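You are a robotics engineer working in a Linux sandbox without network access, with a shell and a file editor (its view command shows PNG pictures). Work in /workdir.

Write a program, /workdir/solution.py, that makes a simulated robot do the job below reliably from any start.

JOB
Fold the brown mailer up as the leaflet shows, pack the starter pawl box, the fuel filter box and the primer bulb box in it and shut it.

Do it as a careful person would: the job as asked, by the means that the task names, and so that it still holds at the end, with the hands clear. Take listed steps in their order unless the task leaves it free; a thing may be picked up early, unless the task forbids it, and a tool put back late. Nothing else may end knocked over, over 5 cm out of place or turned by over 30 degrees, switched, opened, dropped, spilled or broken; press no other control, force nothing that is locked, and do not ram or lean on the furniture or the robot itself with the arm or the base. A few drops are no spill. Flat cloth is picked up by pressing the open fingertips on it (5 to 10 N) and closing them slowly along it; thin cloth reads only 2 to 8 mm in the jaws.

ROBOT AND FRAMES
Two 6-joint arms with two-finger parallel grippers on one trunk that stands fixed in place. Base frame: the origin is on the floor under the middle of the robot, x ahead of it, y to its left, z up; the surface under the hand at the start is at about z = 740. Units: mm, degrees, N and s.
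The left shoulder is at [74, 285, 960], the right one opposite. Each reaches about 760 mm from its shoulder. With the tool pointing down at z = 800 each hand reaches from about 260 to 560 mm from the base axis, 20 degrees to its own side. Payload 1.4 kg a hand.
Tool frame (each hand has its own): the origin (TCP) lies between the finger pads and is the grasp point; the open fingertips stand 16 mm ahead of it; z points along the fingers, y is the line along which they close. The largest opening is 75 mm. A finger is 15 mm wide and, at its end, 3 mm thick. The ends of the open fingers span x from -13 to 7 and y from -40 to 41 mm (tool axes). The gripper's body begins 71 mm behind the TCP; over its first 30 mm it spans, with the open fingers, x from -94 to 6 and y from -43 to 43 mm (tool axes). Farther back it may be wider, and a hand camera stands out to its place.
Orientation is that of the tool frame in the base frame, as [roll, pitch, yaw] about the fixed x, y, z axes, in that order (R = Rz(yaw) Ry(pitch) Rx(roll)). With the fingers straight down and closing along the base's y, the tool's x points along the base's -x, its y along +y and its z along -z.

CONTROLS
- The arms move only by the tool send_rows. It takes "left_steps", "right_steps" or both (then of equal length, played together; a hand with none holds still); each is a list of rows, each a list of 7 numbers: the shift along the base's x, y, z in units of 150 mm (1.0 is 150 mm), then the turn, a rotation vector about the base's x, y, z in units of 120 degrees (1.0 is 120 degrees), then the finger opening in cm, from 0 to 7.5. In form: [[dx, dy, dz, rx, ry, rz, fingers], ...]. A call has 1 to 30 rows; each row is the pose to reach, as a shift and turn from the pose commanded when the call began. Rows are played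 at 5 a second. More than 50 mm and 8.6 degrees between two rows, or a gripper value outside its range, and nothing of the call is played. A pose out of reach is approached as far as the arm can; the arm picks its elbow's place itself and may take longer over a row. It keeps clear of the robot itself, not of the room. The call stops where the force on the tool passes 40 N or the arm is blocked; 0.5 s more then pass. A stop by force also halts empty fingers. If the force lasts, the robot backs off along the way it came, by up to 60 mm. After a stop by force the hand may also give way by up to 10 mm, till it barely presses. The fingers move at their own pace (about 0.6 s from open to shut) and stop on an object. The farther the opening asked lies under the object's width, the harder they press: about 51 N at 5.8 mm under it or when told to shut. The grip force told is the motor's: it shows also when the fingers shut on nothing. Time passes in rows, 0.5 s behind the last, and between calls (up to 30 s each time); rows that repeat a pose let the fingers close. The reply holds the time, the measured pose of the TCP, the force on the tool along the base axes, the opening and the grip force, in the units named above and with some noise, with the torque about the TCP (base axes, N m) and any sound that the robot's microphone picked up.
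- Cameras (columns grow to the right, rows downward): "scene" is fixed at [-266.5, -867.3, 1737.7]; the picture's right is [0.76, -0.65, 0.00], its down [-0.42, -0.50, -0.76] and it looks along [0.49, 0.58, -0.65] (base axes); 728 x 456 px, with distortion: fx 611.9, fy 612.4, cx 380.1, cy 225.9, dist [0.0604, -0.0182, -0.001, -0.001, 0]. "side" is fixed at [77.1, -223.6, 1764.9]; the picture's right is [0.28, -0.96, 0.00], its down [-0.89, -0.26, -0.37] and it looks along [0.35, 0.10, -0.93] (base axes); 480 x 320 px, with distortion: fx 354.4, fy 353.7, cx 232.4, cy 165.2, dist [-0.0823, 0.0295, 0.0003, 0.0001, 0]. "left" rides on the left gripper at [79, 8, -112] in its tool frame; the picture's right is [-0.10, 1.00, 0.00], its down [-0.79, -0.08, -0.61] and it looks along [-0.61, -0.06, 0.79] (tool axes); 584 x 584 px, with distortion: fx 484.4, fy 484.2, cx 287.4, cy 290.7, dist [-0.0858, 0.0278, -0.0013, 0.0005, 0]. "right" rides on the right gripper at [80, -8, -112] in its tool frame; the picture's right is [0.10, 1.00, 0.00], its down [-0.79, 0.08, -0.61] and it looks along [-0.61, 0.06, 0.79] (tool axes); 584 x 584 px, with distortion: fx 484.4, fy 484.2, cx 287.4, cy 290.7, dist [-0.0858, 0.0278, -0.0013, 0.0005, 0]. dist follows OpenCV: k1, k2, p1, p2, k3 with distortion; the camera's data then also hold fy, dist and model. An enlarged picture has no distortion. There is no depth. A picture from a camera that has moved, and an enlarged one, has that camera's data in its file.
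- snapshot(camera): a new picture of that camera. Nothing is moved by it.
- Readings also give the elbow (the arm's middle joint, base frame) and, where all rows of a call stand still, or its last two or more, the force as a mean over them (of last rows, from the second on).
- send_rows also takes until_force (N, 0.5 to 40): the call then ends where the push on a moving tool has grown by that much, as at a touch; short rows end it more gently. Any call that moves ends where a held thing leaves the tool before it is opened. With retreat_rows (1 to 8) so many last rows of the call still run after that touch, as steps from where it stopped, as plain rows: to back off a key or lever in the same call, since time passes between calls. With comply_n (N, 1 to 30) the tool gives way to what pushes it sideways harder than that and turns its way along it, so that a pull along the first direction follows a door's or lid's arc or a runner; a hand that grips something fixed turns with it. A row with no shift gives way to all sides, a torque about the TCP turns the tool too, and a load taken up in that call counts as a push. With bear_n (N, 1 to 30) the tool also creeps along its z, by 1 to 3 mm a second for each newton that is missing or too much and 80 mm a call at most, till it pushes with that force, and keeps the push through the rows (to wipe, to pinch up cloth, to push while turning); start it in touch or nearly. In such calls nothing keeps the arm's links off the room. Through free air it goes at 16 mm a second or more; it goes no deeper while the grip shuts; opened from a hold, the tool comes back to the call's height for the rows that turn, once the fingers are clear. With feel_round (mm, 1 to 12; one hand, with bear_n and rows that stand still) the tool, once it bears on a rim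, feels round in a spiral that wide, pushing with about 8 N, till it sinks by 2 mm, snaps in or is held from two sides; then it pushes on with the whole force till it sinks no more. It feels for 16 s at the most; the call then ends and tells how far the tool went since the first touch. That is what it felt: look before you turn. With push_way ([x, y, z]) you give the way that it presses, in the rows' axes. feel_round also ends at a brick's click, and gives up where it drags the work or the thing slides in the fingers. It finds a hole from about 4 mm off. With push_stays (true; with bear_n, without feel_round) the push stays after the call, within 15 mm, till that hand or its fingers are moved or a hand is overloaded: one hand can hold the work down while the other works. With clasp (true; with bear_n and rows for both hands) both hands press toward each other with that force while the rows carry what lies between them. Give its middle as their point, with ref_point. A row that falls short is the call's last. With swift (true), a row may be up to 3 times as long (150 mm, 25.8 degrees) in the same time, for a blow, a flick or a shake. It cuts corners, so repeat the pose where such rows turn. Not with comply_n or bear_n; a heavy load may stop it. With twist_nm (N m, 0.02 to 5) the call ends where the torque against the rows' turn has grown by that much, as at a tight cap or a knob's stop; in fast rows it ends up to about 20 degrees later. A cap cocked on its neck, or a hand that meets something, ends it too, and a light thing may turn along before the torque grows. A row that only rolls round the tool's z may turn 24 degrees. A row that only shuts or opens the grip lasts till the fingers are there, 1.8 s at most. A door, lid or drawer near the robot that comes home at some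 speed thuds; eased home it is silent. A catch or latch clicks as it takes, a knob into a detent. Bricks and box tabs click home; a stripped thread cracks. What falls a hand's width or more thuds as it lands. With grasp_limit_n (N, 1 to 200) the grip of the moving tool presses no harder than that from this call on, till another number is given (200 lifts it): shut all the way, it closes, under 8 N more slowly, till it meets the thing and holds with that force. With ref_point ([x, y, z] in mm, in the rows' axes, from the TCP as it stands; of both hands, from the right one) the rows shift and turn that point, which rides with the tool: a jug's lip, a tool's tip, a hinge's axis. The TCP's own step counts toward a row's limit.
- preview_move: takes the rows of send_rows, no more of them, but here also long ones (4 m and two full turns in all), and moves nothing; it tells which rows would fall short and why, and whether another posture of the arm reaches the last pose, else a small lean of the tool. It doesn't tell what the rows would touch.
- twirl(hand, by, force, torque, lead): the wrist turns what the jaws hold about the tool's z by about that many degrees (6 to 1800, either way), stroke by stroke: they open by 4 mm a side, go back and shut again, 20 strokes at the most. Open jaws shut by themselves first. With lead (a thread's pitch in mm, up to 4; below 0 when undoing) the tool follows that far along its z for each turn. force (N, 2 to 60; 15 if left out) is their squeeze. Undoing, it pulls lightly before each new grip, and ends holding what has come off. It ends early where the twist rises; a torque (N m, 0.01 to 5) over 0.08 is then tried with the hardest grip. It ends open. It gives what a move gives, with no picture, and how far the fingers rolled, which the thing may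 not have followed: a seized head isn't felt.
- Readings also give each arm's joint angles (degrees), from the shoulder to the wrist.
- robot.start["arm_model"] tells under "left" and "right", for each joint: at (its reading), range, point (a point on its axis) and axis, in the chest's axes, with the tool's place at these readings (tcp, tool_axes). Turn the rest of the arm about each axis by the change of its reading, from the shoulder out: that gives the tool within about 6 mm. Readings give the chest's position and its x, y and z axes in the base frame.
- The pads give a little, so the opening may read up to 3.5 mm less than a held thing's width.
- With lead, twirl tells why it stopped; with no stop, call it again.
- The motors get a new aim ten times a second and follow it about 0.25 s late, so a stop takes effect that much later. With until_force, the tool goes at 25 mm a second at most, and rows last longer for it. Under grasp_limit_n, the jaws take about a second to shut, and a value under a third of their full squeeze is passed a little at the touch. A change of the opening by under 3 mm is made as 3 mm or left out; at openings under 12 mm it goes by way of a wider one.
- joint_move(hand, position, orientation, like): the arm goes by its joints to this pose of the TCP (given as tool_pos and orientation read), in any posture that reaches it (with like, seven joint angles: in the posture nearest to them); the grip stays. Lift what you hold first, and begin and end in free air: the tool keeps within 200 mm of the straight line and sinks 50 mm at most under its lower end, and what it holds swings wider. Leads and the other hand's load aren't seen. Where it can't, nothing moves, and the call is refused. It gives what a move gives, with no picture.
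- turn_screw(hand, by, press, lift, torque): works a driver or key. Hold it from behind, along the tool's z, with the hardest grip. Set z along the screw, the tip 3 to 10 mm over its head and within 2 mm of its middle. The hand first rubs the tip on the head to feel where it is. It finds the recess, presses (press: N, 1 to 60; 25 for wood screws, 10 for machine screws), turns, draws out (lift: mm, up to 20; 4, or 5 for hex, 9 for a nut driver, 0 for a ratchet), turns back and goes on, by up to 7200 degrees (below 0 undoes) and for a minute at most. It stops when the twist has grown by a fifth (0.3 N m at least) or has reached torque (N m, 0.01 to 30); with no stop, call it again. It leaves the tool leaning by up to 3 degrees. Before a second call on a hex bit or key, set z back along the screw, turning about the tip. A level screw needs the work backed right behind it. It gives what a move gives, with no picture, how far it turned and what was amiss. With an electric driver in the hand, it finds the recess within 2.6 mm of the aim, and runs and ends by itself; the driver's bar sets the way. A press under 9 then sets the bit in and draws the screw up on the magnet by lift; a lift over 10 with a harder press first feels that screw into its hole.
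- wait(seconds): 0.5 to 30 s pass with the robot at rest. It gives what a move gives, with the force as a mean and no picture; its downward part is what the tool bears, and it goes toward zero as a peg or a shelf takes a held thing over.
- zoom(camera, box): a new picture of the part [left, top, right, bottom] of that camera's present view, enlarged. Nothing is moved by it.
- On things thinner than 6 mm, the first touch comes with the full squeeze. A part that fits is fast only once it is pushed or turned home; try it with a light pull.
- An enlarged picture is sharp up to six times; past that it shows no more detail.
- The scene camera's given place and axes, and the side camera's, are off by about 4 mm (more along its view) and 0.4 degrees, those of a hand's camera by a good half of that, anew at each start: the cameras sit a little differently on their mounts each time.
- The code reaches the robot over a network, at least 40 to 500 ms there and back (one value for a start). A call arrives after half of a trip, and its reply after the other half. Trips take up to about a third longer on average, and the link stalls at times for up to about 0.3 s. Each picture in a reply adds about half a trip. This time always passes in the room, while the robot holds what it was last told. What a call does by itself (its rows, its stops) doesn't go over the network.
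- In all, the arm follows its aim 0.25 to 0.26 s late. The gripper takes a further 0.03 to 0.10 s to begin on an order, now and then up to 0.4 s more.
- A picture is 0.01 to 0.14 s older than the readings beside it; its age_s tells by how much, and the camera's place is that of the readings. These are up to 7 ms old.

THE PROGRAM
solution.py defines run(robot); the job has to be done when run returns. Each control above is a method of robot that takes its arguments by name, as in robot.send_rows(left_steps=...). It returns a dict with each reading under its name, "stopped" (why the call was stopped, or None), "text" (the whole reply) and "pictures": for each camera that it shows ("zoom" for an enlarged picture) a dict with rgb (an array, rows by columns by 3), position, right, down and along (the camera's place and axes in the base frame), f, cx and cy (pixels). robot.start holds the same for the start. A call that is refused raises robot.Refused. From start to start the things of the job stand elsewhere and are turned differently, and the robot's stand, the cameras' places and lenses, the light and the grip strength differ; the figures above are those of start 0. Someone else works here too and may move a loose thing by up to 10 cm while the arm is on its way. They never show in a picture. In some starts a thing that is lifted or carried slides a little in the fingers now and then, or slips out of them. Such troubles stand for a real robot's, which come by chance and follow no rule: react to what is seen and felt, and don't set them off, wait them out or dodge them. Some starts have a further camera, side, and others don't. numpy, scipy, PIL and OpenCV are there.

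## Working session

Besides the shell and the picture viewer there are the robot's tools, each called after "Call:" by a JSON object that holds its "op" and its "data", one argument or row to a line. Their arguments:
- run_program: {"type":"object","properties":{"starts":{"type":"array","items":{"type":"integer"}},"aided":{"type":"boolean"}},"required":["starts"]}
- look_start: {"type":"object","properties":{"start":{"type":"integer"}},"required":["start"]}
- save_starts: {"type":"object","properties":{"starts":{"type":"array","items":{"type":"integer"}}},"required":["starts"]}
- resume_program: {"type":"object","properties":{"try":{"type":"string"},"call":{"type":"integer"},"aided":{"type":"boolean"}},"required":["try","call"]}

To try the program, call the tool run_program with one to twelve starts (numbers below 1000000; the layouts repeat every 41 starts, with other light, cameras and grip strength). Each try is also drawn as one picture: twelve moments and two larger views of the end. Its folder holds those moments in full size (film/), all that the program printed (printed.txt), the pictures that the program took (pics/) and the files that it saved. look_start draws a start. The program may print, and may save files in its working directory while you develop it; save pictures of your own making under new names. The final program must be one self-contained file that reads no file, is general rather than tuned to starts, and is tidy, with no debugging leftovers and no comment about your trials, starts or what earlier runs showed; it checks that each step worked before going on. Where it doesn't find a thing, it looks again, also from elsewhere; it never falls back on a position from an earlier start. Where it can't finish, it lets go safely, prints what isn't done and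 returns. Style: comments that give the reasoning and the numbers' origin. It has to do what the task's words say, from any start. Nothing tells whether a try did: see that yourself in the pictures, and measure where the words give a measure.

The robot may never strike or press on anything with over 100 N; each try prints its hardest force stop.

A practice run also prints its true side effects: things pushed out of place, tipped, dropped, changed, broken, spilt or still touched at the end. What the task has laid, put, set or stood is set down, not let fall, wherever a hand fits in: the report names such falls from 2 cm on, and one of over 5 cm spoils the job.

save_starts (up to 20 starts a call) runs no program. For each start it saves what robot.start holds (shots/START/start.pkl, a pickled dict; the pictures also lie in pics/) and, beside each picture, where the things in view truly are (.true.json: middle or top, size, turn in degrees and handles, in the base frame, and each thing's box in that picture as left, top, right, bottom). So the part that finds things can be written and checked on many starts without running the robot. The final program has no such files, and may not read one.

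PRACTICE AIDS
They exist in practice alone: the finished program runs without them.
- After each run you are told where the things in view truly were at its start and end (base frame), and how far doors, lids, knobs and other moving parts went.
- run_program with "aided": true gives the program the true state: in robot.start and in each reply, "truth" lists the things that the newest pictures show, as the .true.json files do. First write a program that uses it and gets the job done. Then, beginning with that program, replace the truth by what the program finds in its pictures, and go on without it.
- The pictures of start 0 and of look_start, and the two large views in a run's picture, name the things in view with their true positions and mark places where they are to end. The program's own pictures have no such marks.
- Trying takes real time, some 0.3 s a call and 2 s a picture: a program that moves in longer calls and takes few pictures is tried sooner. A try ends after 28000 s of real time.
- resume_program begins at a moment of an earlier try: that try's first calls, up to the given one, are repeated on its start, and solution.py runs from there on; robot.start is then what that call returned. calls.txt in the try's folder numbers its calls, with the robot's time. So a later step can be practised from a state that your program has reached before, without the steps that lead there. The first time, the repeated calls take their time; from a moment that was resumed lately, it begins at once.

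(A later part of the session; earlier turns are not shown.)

```bash
cd /workdir && wc -l src/* && sed -n 1,400p src/g_fold.py
```

```text
   214 src/a_geo.py
   258 src/b_rig.py
   101 src/c_card.py
   258 src/d_cam.py
   218 src/e_box.py
   272 src/f_job.py
   102 src/fa_plan.py
   337 src/g_fold.py
   132 src/h_lid.py
   266 src/i_pack.py
   157 src/k_run.py
  2315 total

    # ------------------------------------------------------------ basic moves on the card

    def approach(self, name, P, R, opening, height=60.0, finger=0):
        """Come over P through free air and down to just above it."""
        self.travel(name, Step(P + height * UP, R, opening, finger=finger))
        self.rig.move(**{name: Step(P + 10 * UP, finger=finger)})
        self.rig.settle(name)

    def hold(self, name, P, R, push, opening=POKE, height=90.0):
        """Come down on P and keep pressing there, so that the mailer stays put."""
        self.approach(name, P, R, opening, height)
        self.confirm(name)
        self.rig.move(**{name: [Step(P), Step(P, push=push)]}, speed=12, pause=1)

    def crack(self, name, crease, radius, top, squeeze, lift):
        """Bend a flat flap up by friction, so that it keeps a gap to the bench. Tells the angle it got to.

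        One finger stands on the bench and presses its pad against the flap's cut edge. The pad must be nearly
        upright to meet the 3 mm edge at its foot; a lean of 4 degrees just keeps the other finger off the card.
        """
        rig, arm = self.rig, self.rig.arms[name]
        R = crease.leaning(4)
        outer = np.sign(R[:, 1] @ crease.out)
        self.approach(name, crease.at(radius + 12, 0), R, 70, 40, outer)
        rig.move(**{name: [Step(crease.at(radius + 12, 0), push=-3 * UP, finger=outer),
                           Step(crease.at(radius, 0), push=crease.way(-squeeze, -4), finger=outer)]}, speed=8, pause=1)
        self.note('edge', name)
        best = 0.0
        for angle in np.arange(5, top + 25, 5):
            push = crease.turned(-squeeze, -lift * min(1, .17 + angle / 15), angle)
            rig.move(**{name: Step(crease.polar(radius, angle, 1), push=push, finger=outer)}, speed=10)
            P, R = arm.pose()
            tip = P + outer * arm.gap / 2 * R[:, 1]
            reached, held = crease.angle_at(tip, 1), np.linalg.norm(tip - crease.at(0, MID)) > radius - 14
            self.note(f'crack {angle} {reached:.0f} r{np.linalg.norm(tip - crease.at(0, MID)):.1f}', name)
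            best = max(best, reached) if held else best
            if reached > top or not held:
                break
        if held:
            lower = [Step(crease.polar(radius, angle, 1), push=crease.turned(-squeeze, -1, angle), finger=outer) for angle in (20, 13)]
            rig.move(**{name: lower + [Step(crease.polar(radius, 13, 1), finger=outer), Step(crease.polar(radius + 20, 13), finger=outer)]})
        else:
            rig.move(**{name: [Step(tip + 25 * UP, finger=outer),
                               Step(crease.at(radius + 12, (tip - crease.origin) @ UP + 30), finger=outer)]})
        return best

    def get_under(self, name, crease, radius, depth, top, squeeze, lift, flat):
        """Bring the shut fingertips `depth` under a flap; if it lies `flat` on the bench, bend it up first."""
        rig = self.rig
        for attempt in range(4):
            if (flat or attempt) and self.crack(name, crease, radius, top, squeeze, lift) < top - 6 and attempt % 2 == 0:
                continue
            self.travel(name, Step(crease.at(radius + 24, 50), crease.leaning(52), 0))
            rig.move(**{name: Step(crease.at(radius + 17, 12))})
            rig.move(**{name: Step(crease.at(radius + 15, 2), push=-1.5 * UP)}, speed=10)
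            self.note('down', name)
            height = (rig.arms[name].pose()[0] - crease.origin) @ UP + .5
            rig.move(**{name: [Step(crease.at(radius + 13, height)),
                               Step(crease.at(radius - depth, height), push=crease.way(-2, 0))]}, speed=10)
            self.note('under', name)
            if rig.miss(name) @ crease.out < depth - 3:
                return
            rig.move(**{name: [Step(crease.at(radius + 15, 3)), Step(crease.at(radius + 20, 40))]})
        raise Trouble("a flap could not be lifted off the bench")

    def sweep(self, name, crease, path, moment, most=14.0):
        """Push a panel round its crease. `path` lists radius, angle and tool axes.

        The arm is soft, so each step is sent with the force that the last one turned out to need.
        """
        rig, arm = self.rig, self.rig.arms[name]
        for radius, angle, R in path:
            normal = crease.turned(0, -1, angle)
            rig.move(**{name: Step(crease.polar(radius, angle, TOUCH), R, push=moment / radius * normal)}, speed=14)
            lag = -rig.miss(name) @ normal
            self.note(f'sweep {radius:.0f} {angle:.0f} M{moment:.0f} lag {lag:.1f} at {crease.angle_at(arm.pose()[0], TOUCH):.0f}', name)
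            moment = np.clip(moment + .7 * lag / arm.give(normal) * radius, 0, most * radius)
        return crease.angle_at(arm.pose()[0], TOUCH)

    # ------------------------------------------------------------ the front and back walls

    def wall_creases(self, m, front=28, back=50):
        """For the blank lying across: the hand on the front wall's side, the other, and the two walls' creases.

        They are taken a little aside, away from the robot; that also misses the front wall's thumb notch.
        """
        far = np.sign(m.way(1, 0)[0])
        return (*(HANDS if m.way(0, -1)[1] > 0 else HANDS[::-1]), Crease(m, "front", front * far), Crease(m, "back", back * far))

    def behind_front(self, crease):
        """The pose that holds the floor down while the front wall is raised, leaning out of the wall's way."""
        return crease.at(-72, 5), turn(crease.out * np.sign(crease.out[1]), 10) @ leaning(-crease.out, 45, BACKWARD)

    def wall_ease(self, m):
        """How easily the hands take the outermost poses of raising the two walls, with the blank lying at m."""
        near, far, c, b = self.wall_creases(m)
        return min(self.ease(near, [(c.at(5, 30), c.leaning(4)), (c.at(100, 50), c.leaning(52)), (c.polar(48, 70), c.leaning(70)),
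                                    (c.polar(48, 150), c.leaning(70)), (c.at(-36, 95), c.leaning(15))]),
                   self.ease(far, [self.behind_front(c), (b.polar(195, 35), b.leaning(4)), (b.at(253, 50), b.leaning(52)),
                                   (b.polar(48, 150), b.leaning(70))]))

    def easing_off(self, crease, angle):
        """The steps that let an overbent wall come back."""
        return [Step(crease.polar(48, a, TOUCH), push=crease.turned(0, -f, a))
                for a, f in ((145, 5), (120, 3), (95, 1), (70, 0)) if a < angle] + [Step(crease.at(100, 60), crease.leaning(52))]

    def raise_front(self):
        rig, m = self.rig, self.mailer
        near, far, c, _ = self.wall_creases(m)
        self.hold(far, *self.behind_front(c), c.way(5.5, -20))
        self.get_under(near, c, 63, 15, 26, 14, 6, m.angles["front"] < 14)
        rig.move(**{near: Step(c.polar(48, 18, TOUCH), push=c.turned(-4, -4, 18))}, speed=10)
        self.sweep(near, c, [(48, a, c.leaning(np.interp(a, [60, 130], [52, 70]))) for a in (35, 50, 68, 86, 104, 122, 134)], 220)
        rig.move(**{near: self.easing_off(c, 134)}, speed=14)
        rig.move(**{far: [Step(c.at(-72, 5)), Step(c.at(-76, 55)), Step(c.at(-150, 100))]})
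        m.angles["front"] = 62

    def raise_back(self):
        """Lift the lid by its far edge, then slide down it to the back wall, which the lid alone would not bend far enough."""
        rig, m = self.rig, self.mailer
        near, far, c, b = self.wall_creases(m)
        self.hold(near, c.at(-36, 5), c.leaning(15), c.way(-2, -16))
        self.get_under(far, b, 229, 26, 26, 6, 2, m.angles["back"] < 8)
        path = [(203, 8), (203, 18), (203, 30), (200, 45), (195, 60), (180, 75), (140, 85), (100, 90), (70, 95),
                (48, 100), (48, 112), (48, 124), (48, 135)]
        self.sweep(far, b, [(r, a, b.leaning(np.interp(a, [90, 130], [52, 70]))) for r, a in path], 200)
        rig.move(**{far: self.easing_off(b, 135)}, speed=14)
        self.lift_off(near)
        m.angles.update(back=65, lid=-3)

    def squeeze_walls(self):
        """Overbend both walls against each other, so that they stay nearly upright and the mailer stays put."""
        rig, m = self.rig, self.mailer
        near, far, c, b = self.wall_creases(m, 20, 20)
        creases = {near: c, far: b}
        for name, crease in creases.items():
            self.travel(name, Step(crease.at(90, 45), crease.leaning(55), 0))
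        rig.move(**{name: Step(crease.polar(48, 42, 12)) for name, crease in creases.items()})
        for angle, force in ((70, 1), (85, 2), (100, 3), (115, 4), (130, 5), (142, 8), (150, 13)):
            rig.move(**{name: Step(k.polar(48, angle, TOUCH), k.leaning(np.interp(angle, [70, 130], [55, 70])),
                                   push=k.turned(0, -force, angle)) for name, k in creases.items()}, speed=12)
        rig.wait(15)  # a crease that is held bent springs back less
        self.note('squeezed', *HANDS)
        rig.move(**{name: self.easing_off(crease, 150) for name, crease in creases.items()}, speed=14)
        m.angles.update({wall + "ear" + tag: -12 for wall in ("front", "back") for tag in "RL"}, front=88, back=87)

    def pinch_pose(self, mailer, aside, camera):
        """Fingertips astride the standing front wall, 28 mm down from its top."""
        crease = Crease(mailer, "front", aside)
        angle = min(90, mailer.angles["front"])
        return crease.polar(35, angle), leaning(crease.out, 90 - angle, camera * crease.along)

    def carry(self, stages):
        """Take the mailer by its front wall and slide it through the stages, as far as one hold allows."""
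        rig = self.rig

        def merit(choice):
            name, eases = choice[0], []
            for stage in stages:
                P, R = self.pinch_pose(stage, *choice[1:])
                ease = self.ease(name, [(P, R), (P + 60 * UP, R)])
                if ease < 6 or stage.way(0, -1)[1] * rig.arms[name].side < -.75:
                    break
                eases.append(ease)
            return len(eases), min(eases, default=0)

        choice = max(((name, aside, camera) for name in HANDS for aside in (-45, 45) for camera in (-1, 1)), key=merit)
        name, count = choice[0], merit(choice)[0]
        if count < 2:
            raise Trouble("the front wall is out of reach")
        poses = [self.pinch_pose(stage, *choice[1:]) for stage in stages[:count]]
        P, R = poses[0]
        self.travel(name, Step(P + 50 * UP, R, 40))
        self.confirm(name)
        rig.move(**{name: Step(P)})
        rig.settle(name)
        rig.move(**{name: Step(opening=0)}, grasp_limit_n=25, pause=4)
        self.note(f'pinched {choice} {count}/{len(stages)}', name)
        rig.move(**{name: [Step(P + 3 * UP, R) for P, R in poses]}, speed=18)
        rig.settle(name)
        self.note('carried', name)
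        self.mailer = stages[count - 1]
        rig.move(**{name: Step(opening=30)}, pause=1)
        rig.move(**{name: Step(poses[-1][0] + 60 * UP)})
        self.park(name)

    def lift_off(self, name):
        P = self.rig.arms[name].step.P
        self.rig.move(**{name: [Step(P), Step(P + 100 * UP)]})

    def let_go(self, name, opening=OPEN):
        step = self.rig.arms[name].step
        self.rig.move(**{name: [Step(step.P), Step(opening=opening), Step(), Step(), Step(step.P - 70 * step.R[:, 2])]})

    def hold_wall(self, name, low=False):
        """Hold the mailer by its front wall, near the hand's own end; that also stands the wall upright.

        A low hand leans far out and leaves the room over the mailer to the other one.
        """
        rig, m, s = self.rig, self.mailer, -self.rig.arms[name].side
        aside, up, lean, force = (58, 48, 48, 9) if low else (65, 32, 22, 15)
        P, R = m.at(s * aside, -56.5, up), leaning(m.way(s, 0), lean, m.way(s, 0))
        astride = P + m.way(0, -up * cosd(m.angles["front"]))
        self.travel(name, Step(astride - 60 * R[:, 2], R, 30 if low else 44))
        self.confirm(name)
        rig.move(**{name: [Step(astride), Step(P)]})
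        rig.move(**{name: Step(opening=0)}, grasp_limit_n=50, pause=3)
        self.note(f'pinched {rig.arms[name].gap}', name)
        if not .8 < rig.arms[name].gap < 5:
            raise Trouble("the front wall was not where it had been seen")
        rig.move(**{name: Step(push=-force * UP)}, speed=14)
        self.note('holding', name)
        m.angles["front"] = 90
        m.x, m.y = m.at(0, rig.miss(name) @ m.way(0, 1))[:2]

    def side_axes(self, name, lean, forward):
        """Tool axes that lean out to the hand's own side of the mailer, turned by `forward` toward its front."""
        m, s = self.mailer, -self.rig.arms[name].side
        return leaning(m.way(s * cosd(forward), -sind(forward)), lean, m.way(-s * sind(forward), -cosd(forward)))

    def fold_ear(self, name, wall):
        """Push an ear round until it nearly lies against its wall; it springs back to about a right angle."""
        rig, m = self.rig, self.mailer
        ear = wall + "ear" + TAGS[name]
        crease = Crease(m, ear, 73 if wall == "back" else -84)
        lean, forward = (50, [10, 20, 55]) if wall == "back" else (40, [0, 5, 10])
        path = [Step(crease.polar(38, a, 8), self.side_axes(name, lean, np.interp(a, [0, 70, 165], forward)),
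                     push=crease.turned(0, -f, a))
                for a, f in ((-25, 0), (-5, 1), (15, 2), (35, 3), (60, 2.5), (85, 2), (110, 1.6), (135, 1.6), (158, 1.8))]
        start = crease.at(38, -32) + 6 * UP
        self.travel(name, Step(start + 45 * crease.out + 15 * UP, path[0].R, 0))
        rig.move(**{name: Step(start)})
        self.note('start', name)
        for step in path:
            rig.move(**{name: step}, speed=12)
            self.note(f'{ear} {crease.angle_at(rig.arms[name].pose()[0], 8):.0f}', name)
        if wall == "back":
            rig.wait(3)
        rig.move(**{name: [Step(crease.polar(40, 140, 8)), Step(crease.polar(40, 130, 8) + 55 * UP),
                           Step(m.at(-rig.arms[name].side * 170, -20, 110))]})
        m.angles[ear] = 86

    def stand_back(self, name):
        """Folding its ears has tipped the back wall. Push it upright from behind; its worn crease keeps it there."""
        rig, m, s = self.rig, self.mailer, -self.rig.arms[name].side
        crease, behind = Crease(m, "back", s * 83), m.at(s * 83, 100, 28)
        self.travel(name, Step(behind + m.way(s * 60, 0, 25), self.side_axes(name, 55, 0), 0))
        rig.move(**{name: [Step(behind), Step(crease.polar(38, 65, 8))]})
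        self.note('behind', name)
        rig.move(**{name: Step(crease.polar(38, 89, 8), push=crease.turned(0, -1.5, 90))}, speed=10, pause=2)
        self.note('stood', name)
        rig.move(**{name: [Step(crease.polar(38, 60, 8)), Step(behind + m.way(s * 60, -10, 25))]})
        m.angles["back"] = 86

    def roll_pose(self, name, out, up, lean, opening, push):
        """The step that has the finger nearer to the mailer at a place by the side crease, 24 mm before its middle."""
        crease = Crease(self.mailer, "outer" + TAGS[name], -24)
        R = crease.leaning(lean) @ turn([0, 1, 0], -22)
        return Step(crease.at(out, up), R, opening, crease.way(*push), -np.sign(R[:, 1] @ crease.out))

    def raise_side(self, name):
        """The holding hand tilts the mailer, so that a finger gets under the side flap and can push it up.

        A crease is soft once it has given way, and takes all further bending. Pushed square to the flap, the creases give
        in the right order, from the floor outward; lifted by its edge, the flap would buckle at the wrong one.
        """
        rig, m, other = self.rig, self.mailer, partner(name)
        holding, before, out = rig.arms[other].step, rig.miss(other), m.way(-rig.arms[name].side, 0)
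        self.travel(name, self.roll_pose(name, 165, 45, 48, 0, (0, 0)))
        tilted = Step(holding.P + 15 * UP, turn(cross(out, UP), 5) @ holding.R)
        rig.move(**{other: [Step(holding.P), tilted], name: self.roll_pose(name, 150, 8, 48, 0, (0, 0))}, speed=10)
        rig.settle(name)
        self.note('tipped', name, other)
        rig.move(**{name: self.roll_pose(name, 107, 8, 48, 0, (0, 0))}, speed=12)
        self.note('under', name, other)
        rig.move(**{other: [Step(holding.P, holding.R, push=1.5 * out), holding],
                    name: self.roll_pose(name, 107, 8, 48, 0, (-2, 1))}, speed=10)
        self.note('down', name, other)
        m.x, m.y = (m.at(0, 0) + rig.miss(other) - before)[:2]
        for out, up, opening in ((104, 22, 0), (96, 46, 12), (80, 70, 40)):
            rig.move(**{name: self.roll_pose(name, out, up, 48, opening, (-1.5, 1.3))})
            self.note(f'in {out}', name)

    def roll_side(self, name):
        """One finger leads the inner wall over the ears and down, while the other keeps the outer wall upright.

        The way in from the side also suits a flap that has sprung back to a hook.
        """
        rig = self.rig
        if self.mailer.angles["outer" + TAGS[name]] < 34:
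            self.raise_side(name)
        else:
            self.travel(name, self.roll_pose(name, 135, 62, 48, 30, (0, 0)))
            rig.move(**{name: self.roll_pose(name, 95, 68, 48, 45, (0, 0))})
        for out, up, opening, force in ((52, 86, 65, 1), (5, 99, OPEN, 1.5), (-16, 104, OPEN, 2.5)):
            rig.move(**{name: self.roll_pose(name, out, up, 48, opening, (-force, 0))})
            self.note(f'in {out}', name)
        for angle, lean, inward in ((130, 48, 0), (150, 42, 1), (180, 30, 2), (205, 15, 2), (230, 3, 2), (255, 0, 1)):
            strip = min(180, angle)  # the strip is 7 mm wide, and the finger goes 40 mm beyond it
            out, up = 7 * cosd(strip) + 40 * cosd(angle) + 2 * sind(angle), 64.5 + 7 * sind(strip) + 40 * sind(angle) - 2 * cosd(angle)
            opening = min(OPEN, (3 - out) / cosd(lean)) if angle > 140 else OPEN
            rig.move(**{name: self.roll_pose(name, out, up, lean, opening, (-3 * sind(angle) - inward, 3 * cosd(angle)))}, speed=12)
            self.note(f'roll {angle}', name)

    def lock_side(self, name):
        """Pinch the double wall, so that its tabs come over their slots, and drive them in.

        The tabs drag on the floor, so the first pinch is low down and hard. Then the squeeze is eased until the pads can
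        slide, and as they slide down they draw the inner wall with them. A press on the top seats the tabs fully.
        """
        rig, arm, crease = self.rig, self.rig.arms[name], Crease(self.mailer, "outer" + TAGS[name], -24)
        rig.move(**{name: Step(crease.at(-13, 17), opening=32)}, speed=10)
        self.note('low', name)
        for squeeze in (11, 16, 16):
            rig.move(**{name: Step(crease.at(-4, 19), opening=0)}, grasp_limit_n=200, pause=3)
            self.note(f'hard G{rig.reply[name + "_grip_force"]} o{arm.gap}', name)
            if not 6 < arm.gap < 14:
                raise Trouble("the side wall is not between the fingers")
            rig.wait(6)
            rig.move(**{name: Step(opening=0)}, grasp_limit_n=squeeze, pause=3)
            rig.move(**{name: Step(crease.at(-4, 11), push=-(9 + squeeze) * UP)}, speed=12, pause=1)
            self.note(f'slid G{rig.reply[name + "_grip_force"]}', name)
            P = arm.pose()[0]
            rig.move(**{name: [Step(P), Step(opening=15), Step(), Step(P + 10 * UP)]})
            if self.clicked():
                break
        top = P + (BENCH + 66 - P[2]) * UP + 12 * crease.along - 2 * crease.out
        rig.move(**{name: [Step(opening=24), Step(P + (BENCH + 82 - P[2]) * UP), Step(top + 16 * UP, opening=0), Step()]})
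        self.note('above', name)
        rig.move(**{name: [Step(top), Step(top, push=-17 * UP)]}, speed=10, pause=1)
        self.note('pressed', name)
        rig.move(**{name: [Step(top), Step(top + 40 * UP)]})
        self.mailer.angles.update({flap + TAGS[name]: 90 for flap in ("outer", "top", "inner", "frontear", "backear")})

    def clicked(self):
        return any("click" in line for line in self.rig.heard)
```

```bash
cd /workdir && sed -n 200,300p runs/095_start28/log.txt | cut -c1-260
```

```text
frontearR 47 r [126.6 -34.6  31.9] miss [-4.   6.7  2.9] F[-0.3  1.1  0. ] o0 M[387, 4, 742] -89.0 t0 F=90.6 B=65.8 RFe=45.7 RBe=85.5 LFe=84.8 LBe=87.9
frontearR 67 r [117.  -25.5  32.1] miss [-3.8  2.   3.1] F[-1.1  0.7 -0.8] o0 M[387, 4, 742] -89.0 t0 F=90.6 RFe=60.3 RBe=85.5 LFe=84.8 LBe=87.9
frontearR 91 r [102.1 -20.9  30.8] miss [-4.1 -1.6  1.8] F[-1.2  0.3 -0.9] o0 M[387, 4, 742] -89.0 t0 F=90.6 RFe=78.1 RBe=85.5 LFe=84.8 LBe=87.9
frontearR 113 r [ 89.7 -23.2  28.3] miss [ 0.3 -5.2 -0.7] F[-2.2  0.1 -1.6] o0 M[387, 4, 742] -89.0 t0 F=90.6 B=65.8 RFe=97.8 RBe=85.5 LFe=84.8 LBe=87.9
frontearR 142 r [ 74.5 -30.5  26.5] miss [ 0.8 -6.5 -2.5] F[-1.7 -0.2 -1.4] o0 M[387, 4, 742] -89.0 t0 F=90.6 B=65.8 RFe=130.5 RBe=85.5 LFe=84.8 LBe=87.9
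frontearR 170 r [ 64.  -42.7  26.5] miss [ 1.3 -7.9 -2.5] F[-1.3 -0.3 -1.2] o0 M[387, 4, 742] -89.0 t0 F=90.6 B=65.8 RFe=160.7 RBe=85.5 LFe=84.8 LBe=87.9
travel right 0.0 1 [ 73.6 184.2]
travel left 0.0 1 [ 36.1 186.5]
OBS 329 t0 [395.2  -0.5 -88.8] moved [-4.4  2.1 -0. ] err [ 8.2 -4.5  0.2] fit 0.004 cpu 0.5 front 84/nan back 66/nan lid 0/nan backearR 88/86 frontearR 89/82
CHECKPOINT s3 clock 584.2 calls 329
STAGE 4 folding the right side wall clock 584.2
travel left 0.0 1 [192.1  27.6]
OBS 331 t0 [395.3  -0.4 -88.8] moved [ 0.1  0.1 -0.1] err [ 8.3 -4.4  0.2] fit 0.007 cpu 0.0
pinched 2.2 l [-69.3 -57.3  29.8] miss [-4.3 -0.8 -2.2] F[0. 0. 0.] o2 M[384, 3, 742] -89.0 t0 F=90.6 B=67.5 RFe=81.5 RBe=85.5 LFe=84.7 LBe=87.8
holding l [-68.2 -56.3  31.6] miss [-3.2  0.2 -0.4] F[  0.1   0.1 -13.8] o2 M[384, 3, 742] -89.0 t0 F=90.7 B=67.5 RFe=81.5 RBe=85.5 LFe=84.7 LBe=87.8
travel right 0.0 2 [187.3  -5.6]
behind r [90.5 84.1 33.2] miss [7.5 4.3 0.7] F[-3.3 -0.  -2. ] o0 M[385, 5, 742] -88.0 t0 F=90.7 B=72.5 RFe=81.4 RBe=85.4 LFe=84.7 LBe=87.8 Rw=1.8
stood r [91.4 67.5 35.9] miss [ 8.4  2.3 -3.5] F[-4.1 -0.8 -2.3] o0 M[385, 5, 742] -88.0 t0 F=90.8 B=82.5 RFe=81.4 RBe=85.4 LFe=84.7 LBe=87.8 Rw=-3.2
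travel right 0.0 1 [39.1 40.6]
tipped r [249.  -24.    8.4] miss [0.7 0.  0.4] F[-0.8  0.4 -0.7] o0 l [-68.5 -58.9  45.5] miss [-3.5 -2.1 -1.5] F[0.7 0.2 0.1] o2 M[385, 2, 757] -88.0 t8 F=84.0 B=75.8 LO=3.9 LFe=84.7 LBe=87.8
under r [211.9 -24.    7.7] miss [ 6.6  0.  -0.3] F[-5.3  2.5 -3.9] o0 l [-70.5 -57.5  45.6] miss [-5.5 -0.8 -1.4] F[ 1.   0.2 -0.5] o2 M[386, 3, 757] -88.0 t8 F=83.9 B=75.8 RO=0.6 LO=4.1 RFe=81.4 LFe=84.7 LBe=87.8
down r [206.  -25.3   9.9] miss [ 0.7 -1.3  1.9] F[-3.7  1.1 -1.5] o0 l [-67.7 -55.6  31.3] miss [-2.7  1.1 -0.7] F[  0.   -0.3 -12.9] o2 M[386, 4, 742] -88.0 t0 F=90.2 B=75.8 RO=11.3 RT=6.8 RI=6.1 LO=0.8 RFe=81.4 RBe=85.4 LFe=84.7 LBe=87.8
in 104 r [201.3 -26.2  23.2] miss [-1.  -2.2  1.2] F[-2.1  0.5 -0.6] o0 M[386, 4, 742] -88.0 t0 F=90.2 B=75.8 RO=15.2 RT=8.2 RI=7.3 LO=0.8 RFe=81.4 RBe=85.4 LFe=84.7 LBe=87.8
in 96 r [197.8 -25.9  44. ] miss [-0.5 -1.9  2.4] F[-3.1  0.8 -1.7] o12 M[386, 4, 741] -88.0 t0 F=90.0 B=75.8 RO=22.3 RT=11.1 RI=10.0 LO=0.8 RFe=82.0 RBe=85.4 LFe=84.7 LBe=87.8
in 80 r [189.1 -26.1  58.7] miss [-2.5 -2.1  3.6] F[-2.1  0.6 -1.1] o40 M[386, 4, 742] -88.0 t0 F=89.9 B=75.8 RO=38.9 RT=8.1 RI=7.0 LO=0.8 RFe=85.3 RBe=85.4 LFe=84.7 LBe=87.8
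in 52 r [173.3 -25.8  62.4] miss [ 1.2 -1.8  0.6] F[-3.5  1.3 -2.4] o65 M[386, 4, 742] -88.0 t0 F=90.0 B=75.8 RO=54.6 RT=7.7 RI=6.6 LO=0.8 RFe=87.0 RBe=85.4 LFe=84.7 LBe=87.8
in 5 r [126.7 -26.   70.6] miss [-1.7 -2.  -0.5] F[-1.8  0.7 -1.2] o75 M[386, 4, 742] -88.0 t0 F=90.1 RO=85.1 RT=6.3 RI=5.4 LO=0.8 RFe=89.2 RBe=88.0 LFe=84.7 LBe=87.8 Rw=-1.3
in -16 r [104.5 -25.1  79.4] miss [-2.9 -1.1  3.2] F[-2.8  0.8 -1.9] o74 M[386, 4, 742] -88.0 t0 F=90.1 RO=90.4 RT=13.5 RI=11.6 LO=0.8 RFe=90.1 RBe=90.6 LFe=84.7 LBe=87.8 Rw=-1.3
roll 130 r [ 94.6 -25.7  73.6] miss [-0.1 -1.7 -0.3] F[-3.4  0.8 -3. ] o75 M[386, 4, 742] -88.0 t0 F=90.1 RO=90.4 RT=26.1 RI=13.5 LO=0.8 RFe=90.1 RBe=91.5 LFe=84.7 LBe=87.8 Rw=-1.3
roll 150 r [ 82.4 -27.1  66.7] miss [ 2.5 -3.1 -3.8] F[-3.4  0.7 -3.3] o58 M[386, 4, 742] -88.0 t0 F=90.1 RO=90.4 RT=50.4 RI=13.3 LO=0.8 RFe=90.1 RBe=94.4 LFe=84.7 LBe=87.8 Rw=-1.3
roll 180 r [ 73.  -26.3  52.1] miss [-3.3 -2.3  0.1] F[-1.6  0.4 -3.8] o58 M[386, 4, 742] -88.0 t0 F=90.1 RO=90.4 RT=67.0 RI=25.9 LO=0.8 RFe=90.0 RBe=98.7 LFe=84.7 LBe=87.8 Rw=-1.3
roll 205 r [ 74.  -24.8  44. ] miss [-3.7 -0.8  0.9] F[-0.4  0.7 -4.4] o49 M[386, 4, 741] -88.0 t0 F=90.1 B=76.6 RO=90.4 RT=61.0 RI=55.3 LO=0.8 RFe=90.0 RBe=96.9 LFe=84.7 LBe=87.8
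roll 230 r [ 78.7 -23.   36.9] miss [-4.   1.   2.7] F[ 0.9 -0.1 -1.5] o37 M[387, 4, 741] -88.0 t0 F=90.1 B=76.6 RO=90.2 RT=54.9 RI=83.6 LO=0.8 RFe=89.7 RBe=93.7 LFe=84.7 LBe=87.8
roll 255 r [ 86.1 -22.1  35.8] miss [0. 0. 0.] F[0. 0. 0.] o24 M[387, 4, 742] -88.0 t0 F=90.2 B=77.0 RO=89.2 RT=46.3 RI=108.5 LO=0.8 RFe=89.5 RBe=89.3 LFe=84.7 LBe=87.8
low r [ 81.4 -17.2  25. ] miss [-3.9  6.8  8. ] F[-0.4  0.8 -4.5] o32 M[387, 4, 742] -88.0 t0 F=90.1 B=77.2 RO=89.2 RT=46.1 RI=106.3 LO=0.8 RFe=89.5 RBe=89.3 LFe=84.7 LBe=87.8
hard G49.3 o9.0 r [ 92.  -17.5  24.2] miss [-2.3  6.5  5.2] F[-0.4  0.1 -2. ] o9 M[387, 4, 742] -88.0 t0 F=90.2 B=77.7 RO=90.5 RT=53.1 RI=124.9 LO=0.8 RFe=90.0 RBe=90.0 LFe=84.7 LBe=87.8
slid G9.5 r [ 94.  -20.3   5.3] miss [-0.3  3.7 -5.7] F[  0.2  -0.9 -17.6] o9 M[387, 3, 742] -88.0 t0 F=90.2 B=80.9 RO=90.4 RT=59.4 RI=120.2 LO=0.7 RFe=89.9 RBe=90.0 LFe=84.7 LBe=87.8
hard G25.1 o8.5 r [ 97.  -25.   12.4] miss [ 2.7 -1.  -6.6] F[ 0.2 -0.8  3.1] o8 M[384, -2, 743] -89.0 t1 F=90.3 B=81.2 RO=90.4 RT=58.5 RI=121.0 LO=0.7 RFe=89.9 RBe=89.9 LFe=84.7 LBe=87.8
slid G25.5 r [ 97.3 -26.7  10.9] miss [ 3.  -2.7 -0.1] F[  0.1   0.5 -23.8] o8 M[383, -1, 742] -89.0 t0 F=90.3 B=81.4 RO=90.4 RT=60.6 RI=119.1 LO=0.7 RFe=89.9 RBe=90.0 LFe=84.7 LBe=87.8
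hard G52.2 o8.2 r [ 97.8 -24.9  16.9] miss [ 3.5 -0.9 -2.1] F[ 0.2 -0.6  2.1] o8 M[383, -2, 742] -89.0 t0 F=90.0 B=81.5 RO=90.4 RT=58.4 RI=121.1 LO=0.7 RFe=89.9 RBe=89.9 LFe=84.7 LBe=87.8
slid G14.5 r [ 98.2 -25.    5.5] miss [ 3.9 -1.  -5.5] F[  0.6  -1.  -18.8] o9 M[384, -2, 742] -89.0 t0 F=90.0 B=81.7 RO=90.3 RT=63.1 RI=116.6 LO=0.7 RFe=89.8 RBe=89.8 LFe=84.7 LBe=87.8
above r [ 96.1 -15.5  79.3] miss [-0.1 -2.5 -2.7] F[ 0.2 -0.2  1.2] o12 M[384, -3, 742] -89.0 t0 F=89.6 RO=53.9 RT=33.7 RI=74.7 LO=0.6 RFe=86.6 RBe=85.6 LFe=84.7 LBe=87.8 Rw=-1.3
pressed r [ 91.3 -11.6  71.2] miss [-4.9  1.4  5.2] F[ -0.3   1.  -19.9] o1 M[385, -1, 742] -89.0 t0 F=89.7 RO=53.8 RT=34.9 RI=82.6 LO=0.6 RFe=86.7 RBe=91.8 LFe=84.6 LBe=87.7 Rw=-1.3
travel right 0.0 1 [ 19.3 161.4]
travel left 0.0 1 [ 34.3 160. ]
OBS 382 t0 [394.3  -3.8 -89.1] moved [-1.6 -2.4 -0.3] err [ 8.3 -3.8 -0.1] fit 0.003 cpu 0.8 front 84/nan back 82/nan lid -1/nan outerR 51/51 topR 57/33 innerR 63/72
While folding the right side wall: the outerR flap stands at 51 degrees.
OBS 384 t0 [394.3  -3.7 -89.1] moved [ 0.   0.1 -0. ] err [ 8.3 -3.7 -0.1] fit 0.003 cpu 0.6 front 84/nan back 82/nan lid -1/nan outerR 51/51 topR 59/33 innerR 62/72
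travel left 0.0 1 [171.6  27.6]
OBS 386 t0 [394.3  -4.  -89.2] moved [ 0.  -0.3 -0.1] err [ 8.3 -4.  -0.2] fit 0.003 cpu 0.1
pinched 2.2 l [-66.  -59.3  32.1] miss [-1.  -2.8  0.1] F[-0.1  0.   0.4] o2 M[383, -1, 742] -89.0 t0 F=90.1 B=81.3 L=-0.9 RFe=86.6 RBe=85.5 LFe=83.7 LBe=87.7
holding l [-65.3 -57.5  33.3] miss [-0.3 -1.   1.3] F[  0.2  -0.3 -12.6] o2 M[382, -1, 742] -89.0 t0 F=90.3 B=81.3 L=-0.9 RFe=86.8 RBe=85.5 LFe=83.7 LBe=87.7
travel right -1.3 2 [169.3  17.4]
behind r [85.1 77.8 28.7] miss [ 2.1 -2.  -3.9] F[-0.8  0.2 -0.3] o0 M[382, -1, 742] -89.0 t0 F=90.4 B=81.3 RO=49.8 RT=33.1 RI=72.0 RFe=86.9 RBe=85.5 LFe=83.7 LBe=87.7 Rw=-1.3
stood r [84.1 60.4 34.9] miss [ 1.1 -4.8 -4.4] F[-0.8 -0.2 -0.4] o0 M[382, -1, 742] -89.0 t0 F=90.5 B=91.4 RO=49.8 RT=33.1 RI=72.0 RFe=86.9 RBe=87.7 LFe=83.7 LBe=87.7 Rw=1.2
travel right 0.0 1 [28.7 35.3]
in 52 r [168.7 -27.   62.5] miss [-3.4 -3.   0.6] F[-0.1  0.2 -0. ] o65 M[382, -1, 742] -89.0 t0 F=90.5 RO=49.8 RT=33.1 RI=72.0 RFe=87.0 RBe=85.5 LFe=83.7 LBe=87.7 Rw=1.2
in 5 r [124.  -27.   72.6] miss [-4.4 -3.   1.5] F[-0.1  0.1 -0.1] o75 M[382, -1, 742] -89.0 t0 F=90.5 RO=49.8 RT=33.1 RI=72.0 RFe=87.0 RBe=85.5 LFe=83.7 LBe=87.7 Rw=1.2
in -16 r [101.8 -28.1  78.6] miss [-5.6 -4.1  2.4] F[-0.2  0.  -0.2] o75 M[382, -1, 742] -89.0 t0 F=90.5 RO=62.1 RT=33.1 RI=72.0 RFe=87.8 RBe=86.2 LFe=83.7 LBe=87.7 Rw=1.2
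roll 130 r [ 95.8 -31.2  68.3] miss [ 1.1 -7.2 -5.6] F[-2.5  0.6 -1.7] o75 M[382, -1, 742] -89.0 t0 F=90.5 RO=62.4 RT=33.0 RI=72.0 RFe=87.9 RBe=86.1 LFe=83.7 LBe=87.7 Rw=1.2
roll 150 r [ 83.  -32.9  60.5] miss [  3.   -8.9 -10. ] F[-1.7  0.3 -1.5] o64 M[382, -1, 742] -89.0 t0 F=90.6 RO=79.4 RT=33.0 RI=71.9 RFe=88.9 RBe=88.2 LFe=83.7 LBe=87.7 Rw=1.2
roll 180 r [ 79.1 -31.3  45.4] miss [ 2.8 -7.3 -6.6] F[-1.7  0.4 -2.6] o58 M[382, -1, 742] -89.0 t0 F=90.6 RO=81.0 RT=35.2 RI=77.9 RFe=89.0 RBe=88.4 LFe=83.7 LBe=87.7 Rw=1.2
roll 205 r [ 79.7 -30.8  37.7] miss [ 2.  -6.8 -5.4] F[-0.4  0.4 -2.1] o49 M[382, -1, 742] -89.0 t0 F=90.6 RO=82.5 RT=37.4 RI=91.3 RFe=89.1 RBe=88.6 LFe=83.7 LBe=87.7 Rw=1.2
roll 230 r [ 83.3 -28.3  29.3] miss [ 0.6 -4.3 -4.9] F[ 1.  -0.4  1.1] o38 M[382, -1, 742] -89.0 t0 F=90.6 RO=87.1 RT=44.4 RI=102.0 RFe=89.3 RBe=89.2 LFe=83.7 LBe=87.7 Rw=1.2
roll 255 r [ 95.  -27.1  23.4] miss [ 4.9 -3.1 -3. ] F[ 1.2 -0.   1.3] o23 M[382, -1, 742] -89.0 t0 F=90.6 RO=90.0 RT=50.3 RI=119.7 RFe=89.6 RBe=89.6 LFe=83.7 LBe=87.7 Rw=1.2
low r [ 84.1 -24.7  17.6] miss [-1.2 -0.7  0.6] F[-0.1  0.1 -0.3] o32 M[382, -1, 742] -89.0 t0 F=90.6 B=86.8 RO=88.7 RT=48.8 RI=107.7 RFe=89.4 RBe=89.4 LFe=83.7 LBe=87.7
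hard G52.4 o8.2 r [ 94.9 -25.3  16.3] miss [ 0.6 -1.3 -2.7] F[-0.  -0.1  0.7] o8 M[382, -1, 742] -89.0 t0 F=90.6 RO=90.5 RT=56.8 RI=122.6 RFe=89.9 RBe=89.9 LFe=83.7 LBe=87.7 Rw=1.2
slid G9.8 r [ 94.7 -25.8   5.4] miss [ 0.4 -1.8 -5.6] F[  0.2  -0.4 -18. ] o9 M[382, -1, 741] -89.0 t0 F=90.7 B=86.9 RO=90.4 RT=60.8 RI=118.8 RFe=90.0 RBe=90.0 LFe=83.7 LBe=87.7
hard G51.4 o8.2 r [ 94.8 -26.4  12.1] miss [ 0.5 -2.4 -6.9] F[ 0.5 -1.   4.3] o8 M[382, -1, 742] -89.0 t0 F=90.8 B=86.9 RO=90.5 RT=57.5 RI=122.0 RFe=89.9 RBe=89.9 LFe=83.7 LBe=87.7
slid G14.2 r [ 95.9 -27.1   5.8] miss [ 1.6 -3.1 -5.2] F[  0.4  -1.  -20. ] o9 M[382, -2, 741] -89.0 t0 F=90.7 B=86.9 RO=90.3 RT=62.0 RI=117.7 RFe=89.8 RBe=89.9 LFe=83.7 LBe=87.7
hard G52.0 o8.2 r [ 95.2 -27.5  16.8] miss [ 0.9 -3.5 -2.2] F[ 0.1 -0.2  1.5] o8 M[382, -2, 742] -89.0 t0 F=90.8 RO=90.5 RT=57.2 RI=122.3 RFe=89.9 RBe=89.9 LFe=83.7 LBe=87.7 Rw=1.2
slid G15.4 r [ 95.7 -27.4   5.8] miss [ 1.4 -3.4 -5.2] F[  0.3  -0.3 -22.1] o9 M[383, -2, 741] -89.0 t0 F=90.6 B=86.9 RO=90.3 RT=63.0 RI=116.7 RFe=89.8 RBe=89.8 LFe=83.7 LBe=87.7
above r [ 94.6 -18.   80.7] miss [ 0.9 -2.7 -1.3] F[ 0.2 -0.5  2. ] o12 M[383, -2, 742] -89.0 t0 F=90.7 RO=51.7 RT=33.6 RI=73.5 RFe=87.3 RBe=85.6 LFe=83.7 LBe=87.7 Rw=1.2
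pressed r [ 92.2 -13.9  69.4] miss [-1.5  1.4  3.4] F[ -0.1   0.6 -18.4] o0 M[383, -2, 741] -89.0 t0 F=90.7 RO=48.8 RT=37.0 RI=83.7 RFe=87.0 RBe=85.1 LFe=83.7 LBe=87.7 Rw=1.2
travel right 0.0 1 [ 23.1 159.1]
travel left 0.0 1 [ 37.1 162.3]
OBS 428 t0 [390.5  -5.8 -89.5] moved [-2.8 -2.  -0.3] err [ 7.5 -3.8 -0.5] fit 0.005 cpu 0.9 front 84/nan back 87/nan lid -1/-1 outerR 49/49 topR 45/34 innerR 58/72
While folding the right side wall: the outerR flap stands at 49 degrees.
OBS 430 t0 [390.7  -5.6 -89.5] moved [ 0.2  0.1 -0. ] err [ 7.7 -3.6 -0.5] fit 0.005 cpu 0.6 front 84/nan back 87/nan lid -1/-1 outerR 49/49 topR 44/34 innerR 59/72
travel left 0.0 1 [162.   27.6]
OBS 432 t0 [391.1  -5.4 -89.7] moved [ 0.4  0.2 -0.2] err [ 8.1 -3.4 -0.7] fit 0.006 cpu 0.1
pinched 2.0 l [-68.5 -60.9  28.4] miss [-3.5 -4.4 -3.6] F[-0.3  0.1  1.9] o2 M[376, -3, 742] -90.0 t0 F=90.8 B=85.7 L=-0.7 RFe=87.1 RBe=85.4 LFe=83.7 LBe=87.6
holding l [-67.7 -58.7  30.3] miss [-2.7 -2.2 -1.7] F[ -0.1  -0.4 -11.2] o2 M[376, -3, 742] -90.0 t0 F=90.9 B=85.7 L=-0.7 RFe=87.2 RBe=85.4 LFe=83.7 LBe=87.6
travel right 0.0 2 [154.   17.4]
behind r [84.4 77.3 28.1] miss [ 1.4 -2.5 -4.5] F[-0.5 -0.1 -0.4] o0 M[376, -3, 742] -90.0 t0 F=91.0 B=85.7 RO=48.3 RT=33.5 RI=72.4 RFe=87.3 RBe=85.4 LFe=83.7 LBe=87.6 Rw=1.2
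stood r [83.3 59.4 33.4] miss [ 0.3 -5.8 -5.9] F[-0.5 -0.3 -0.2] o0 M[376, -3, 742] -90.0 t0 F=91.5 B=90.4 RO=48.3 RT=33.5 RI=72.4 RFe=87.7 RBe=86.7 LFe=83.7 LBe=87.6 Rw=1.5
travel right 0.0 1 [28.5 35.3]
in 52 r [170.3 -27.4  60.7] miss [-1.7 -3.4 -1.1] F[-1.4  0.4 -1.1] o65 M[376, -3, 742] -90.0 t0 F=91.1 RO=48.3 RT=33.4 RI=72.4 RFe=87.4 RBe=85.5 LFe=83.7 LBe=87.6 Rw=1.5
in 5 r [125.3 -27.2  71.9] miss [-3.1 -3.2  0.7] F[-1.2  0.4 -1.1] o75 M[376, -3, 742] -90.0 t0 F=91.1 RO=48.3 RT=33.4 RI=72.4 RFe=87.4 RBe=85.5 LFe=83.7 LBe=87.6 Rw=1.5
in -16 r [102.3 -28.   77.6] miss [-5.1 -4.   1.5] F[-0.5  0.1 -0.3] o75 M[376, -3, 742] -90.0 t0 F=91.1 RO=61.5 RT=33.4 RI=72.3 RFe=88.1 RBe=86.1 LFe=83.7 LBe=87.6 Rw=1.5
roll 130 r [ 95.5 -30.7  69.2] miss [ 0.7 -6.7 -4.7] F[-2.8  1.  -1.7] o75 M[376, -3, 742] -90.0 t0 F=91.1 RO=63.3 RT=33.4 RI=72.3 RFe=88.2 RBe=86.2 LFe=83.7 LBe=87.6 Rw=1.5
roll 150 r [ 83.3 -32.1  63. ] miss [ 3.4 -8.1 -7.5] F[-2.1  0.4 -1.9] o60 M[376, -3, 742] -90.0 t0 F=91.1 RO=81.6 RT=33.3 RI=72.2 RFe=89.1 RBe=88.5 LFe=83.7 LBe=87.6 Rw=1.5
roll 180 r [ 80.3 -31.7  44. ] miss [ 4.  -7.7 -8.1] F[-2.2  0.4 -3.5] o58 M[376, -3, 742] -90.0 t0 F=91.1 RO=79.7 RT=36.0 RI=79.1 RFe=89.0 RBe=88.2 LFe=83.7 LBe=87.6 Rw=1.5
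roll 205 r [ 80.4 -31.2  36.7] miss [ 2.7 -7.2 -6.4] F[ 0.4 -0.4  0.2] o46 M[376, -3, 742] -90.0 t0 F=91.1 RO=83.6 RT=34.3 RI=96.8 RFe=89.2 RBe=88.7 LFe=83.7 LBe=87.6 Rw=1.5
roll 230 r [ 83.9 -29.3  29.9] miss [ 1.2 -5.3 -4.3] F[ 0.8 -0.3  0.9] o36 M[376, -3, 742] -90.0 t0 F=91.1 RO=87.3 RT=45.1 RI=102.3 RFe=89.4 RBe=89.2 LFe=83.7 LBe=87.6 Rw=1.5
roll 255 r [ 95.8 -27.5  23.6] miss [ 5.7 -3.5 -2.8] F[ 1.5 -0.2  1.1] o24 M[376, -3, 742] -90.0 t0 F=91.1 RO=90.0 RT=51.7 RI=118.6 RFe=89.6 RBe=89.6 LFe=83.7 LBe=87.6 Rw=1.5
low r [ 84.4 -24.4  17.6] miss [-0.9 -0.4  0.6] F[-0.1  0.1 -0.3] o32 M[376, -3, 742] -90.0 t0 F=91.1 B=86.8 RO=88.5 RT=49.7 RI=107.2 RFe=89.4 RBe=89.3 LFe=83.7 LBe=87.6
hard G52.6 o8.2 r [ 94.2 -23.9  15.8] miss [-0.1  0.1 -3.2] F[-0.  -0.3  1.3] o8 M[376, -3, 742] -90.0 t0 F=91.2 RO=90.5 RT=57.1 RI=122.3 RFe=89.9 RBe=89.9 LFe=83.7 LBe=87.6 Rw=1.5
slid G10.6 r [ 95.5 -24.9   5.2] miss [ 1.2 -0.9 -5.8] F[  0.4  -1.1 -16.1] o9 M[376, -3, 741] -90.0 t0 F=91.2 B=86.8 RO=90.3 RT=62.7 RI=117.1 RFe=89.8 RBe=89.8 LFe=83.7 LBe=87.6
hard G52.1 o8.5 r [ 93.8 -25.1  13.9] miss [-0.5 -1.1 -5.1] F[ 0.6 -1.3  4.6] o8 M[376, -3, 742] -90.0 t0 F=91.3 B=86.8 RO=90.4 RT=58.9 RI=120.6 RFe=89.9 RBe=89.9 LFe=83.7 LBe=87.6
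slid G14.6 r [ 95.7 -25.1   5.3] miss [ 1.4 -1.1 -5.7] F[  0.4  -0.6 -21.5] o9 M[376, -3, 741] -90.0 t0 F=91.3 B=86.8 RO=90.4 RT=61.0 RI=118.7 RFe=89.9 RBe=90.0 LFe=83.7 LBe=87.6
```

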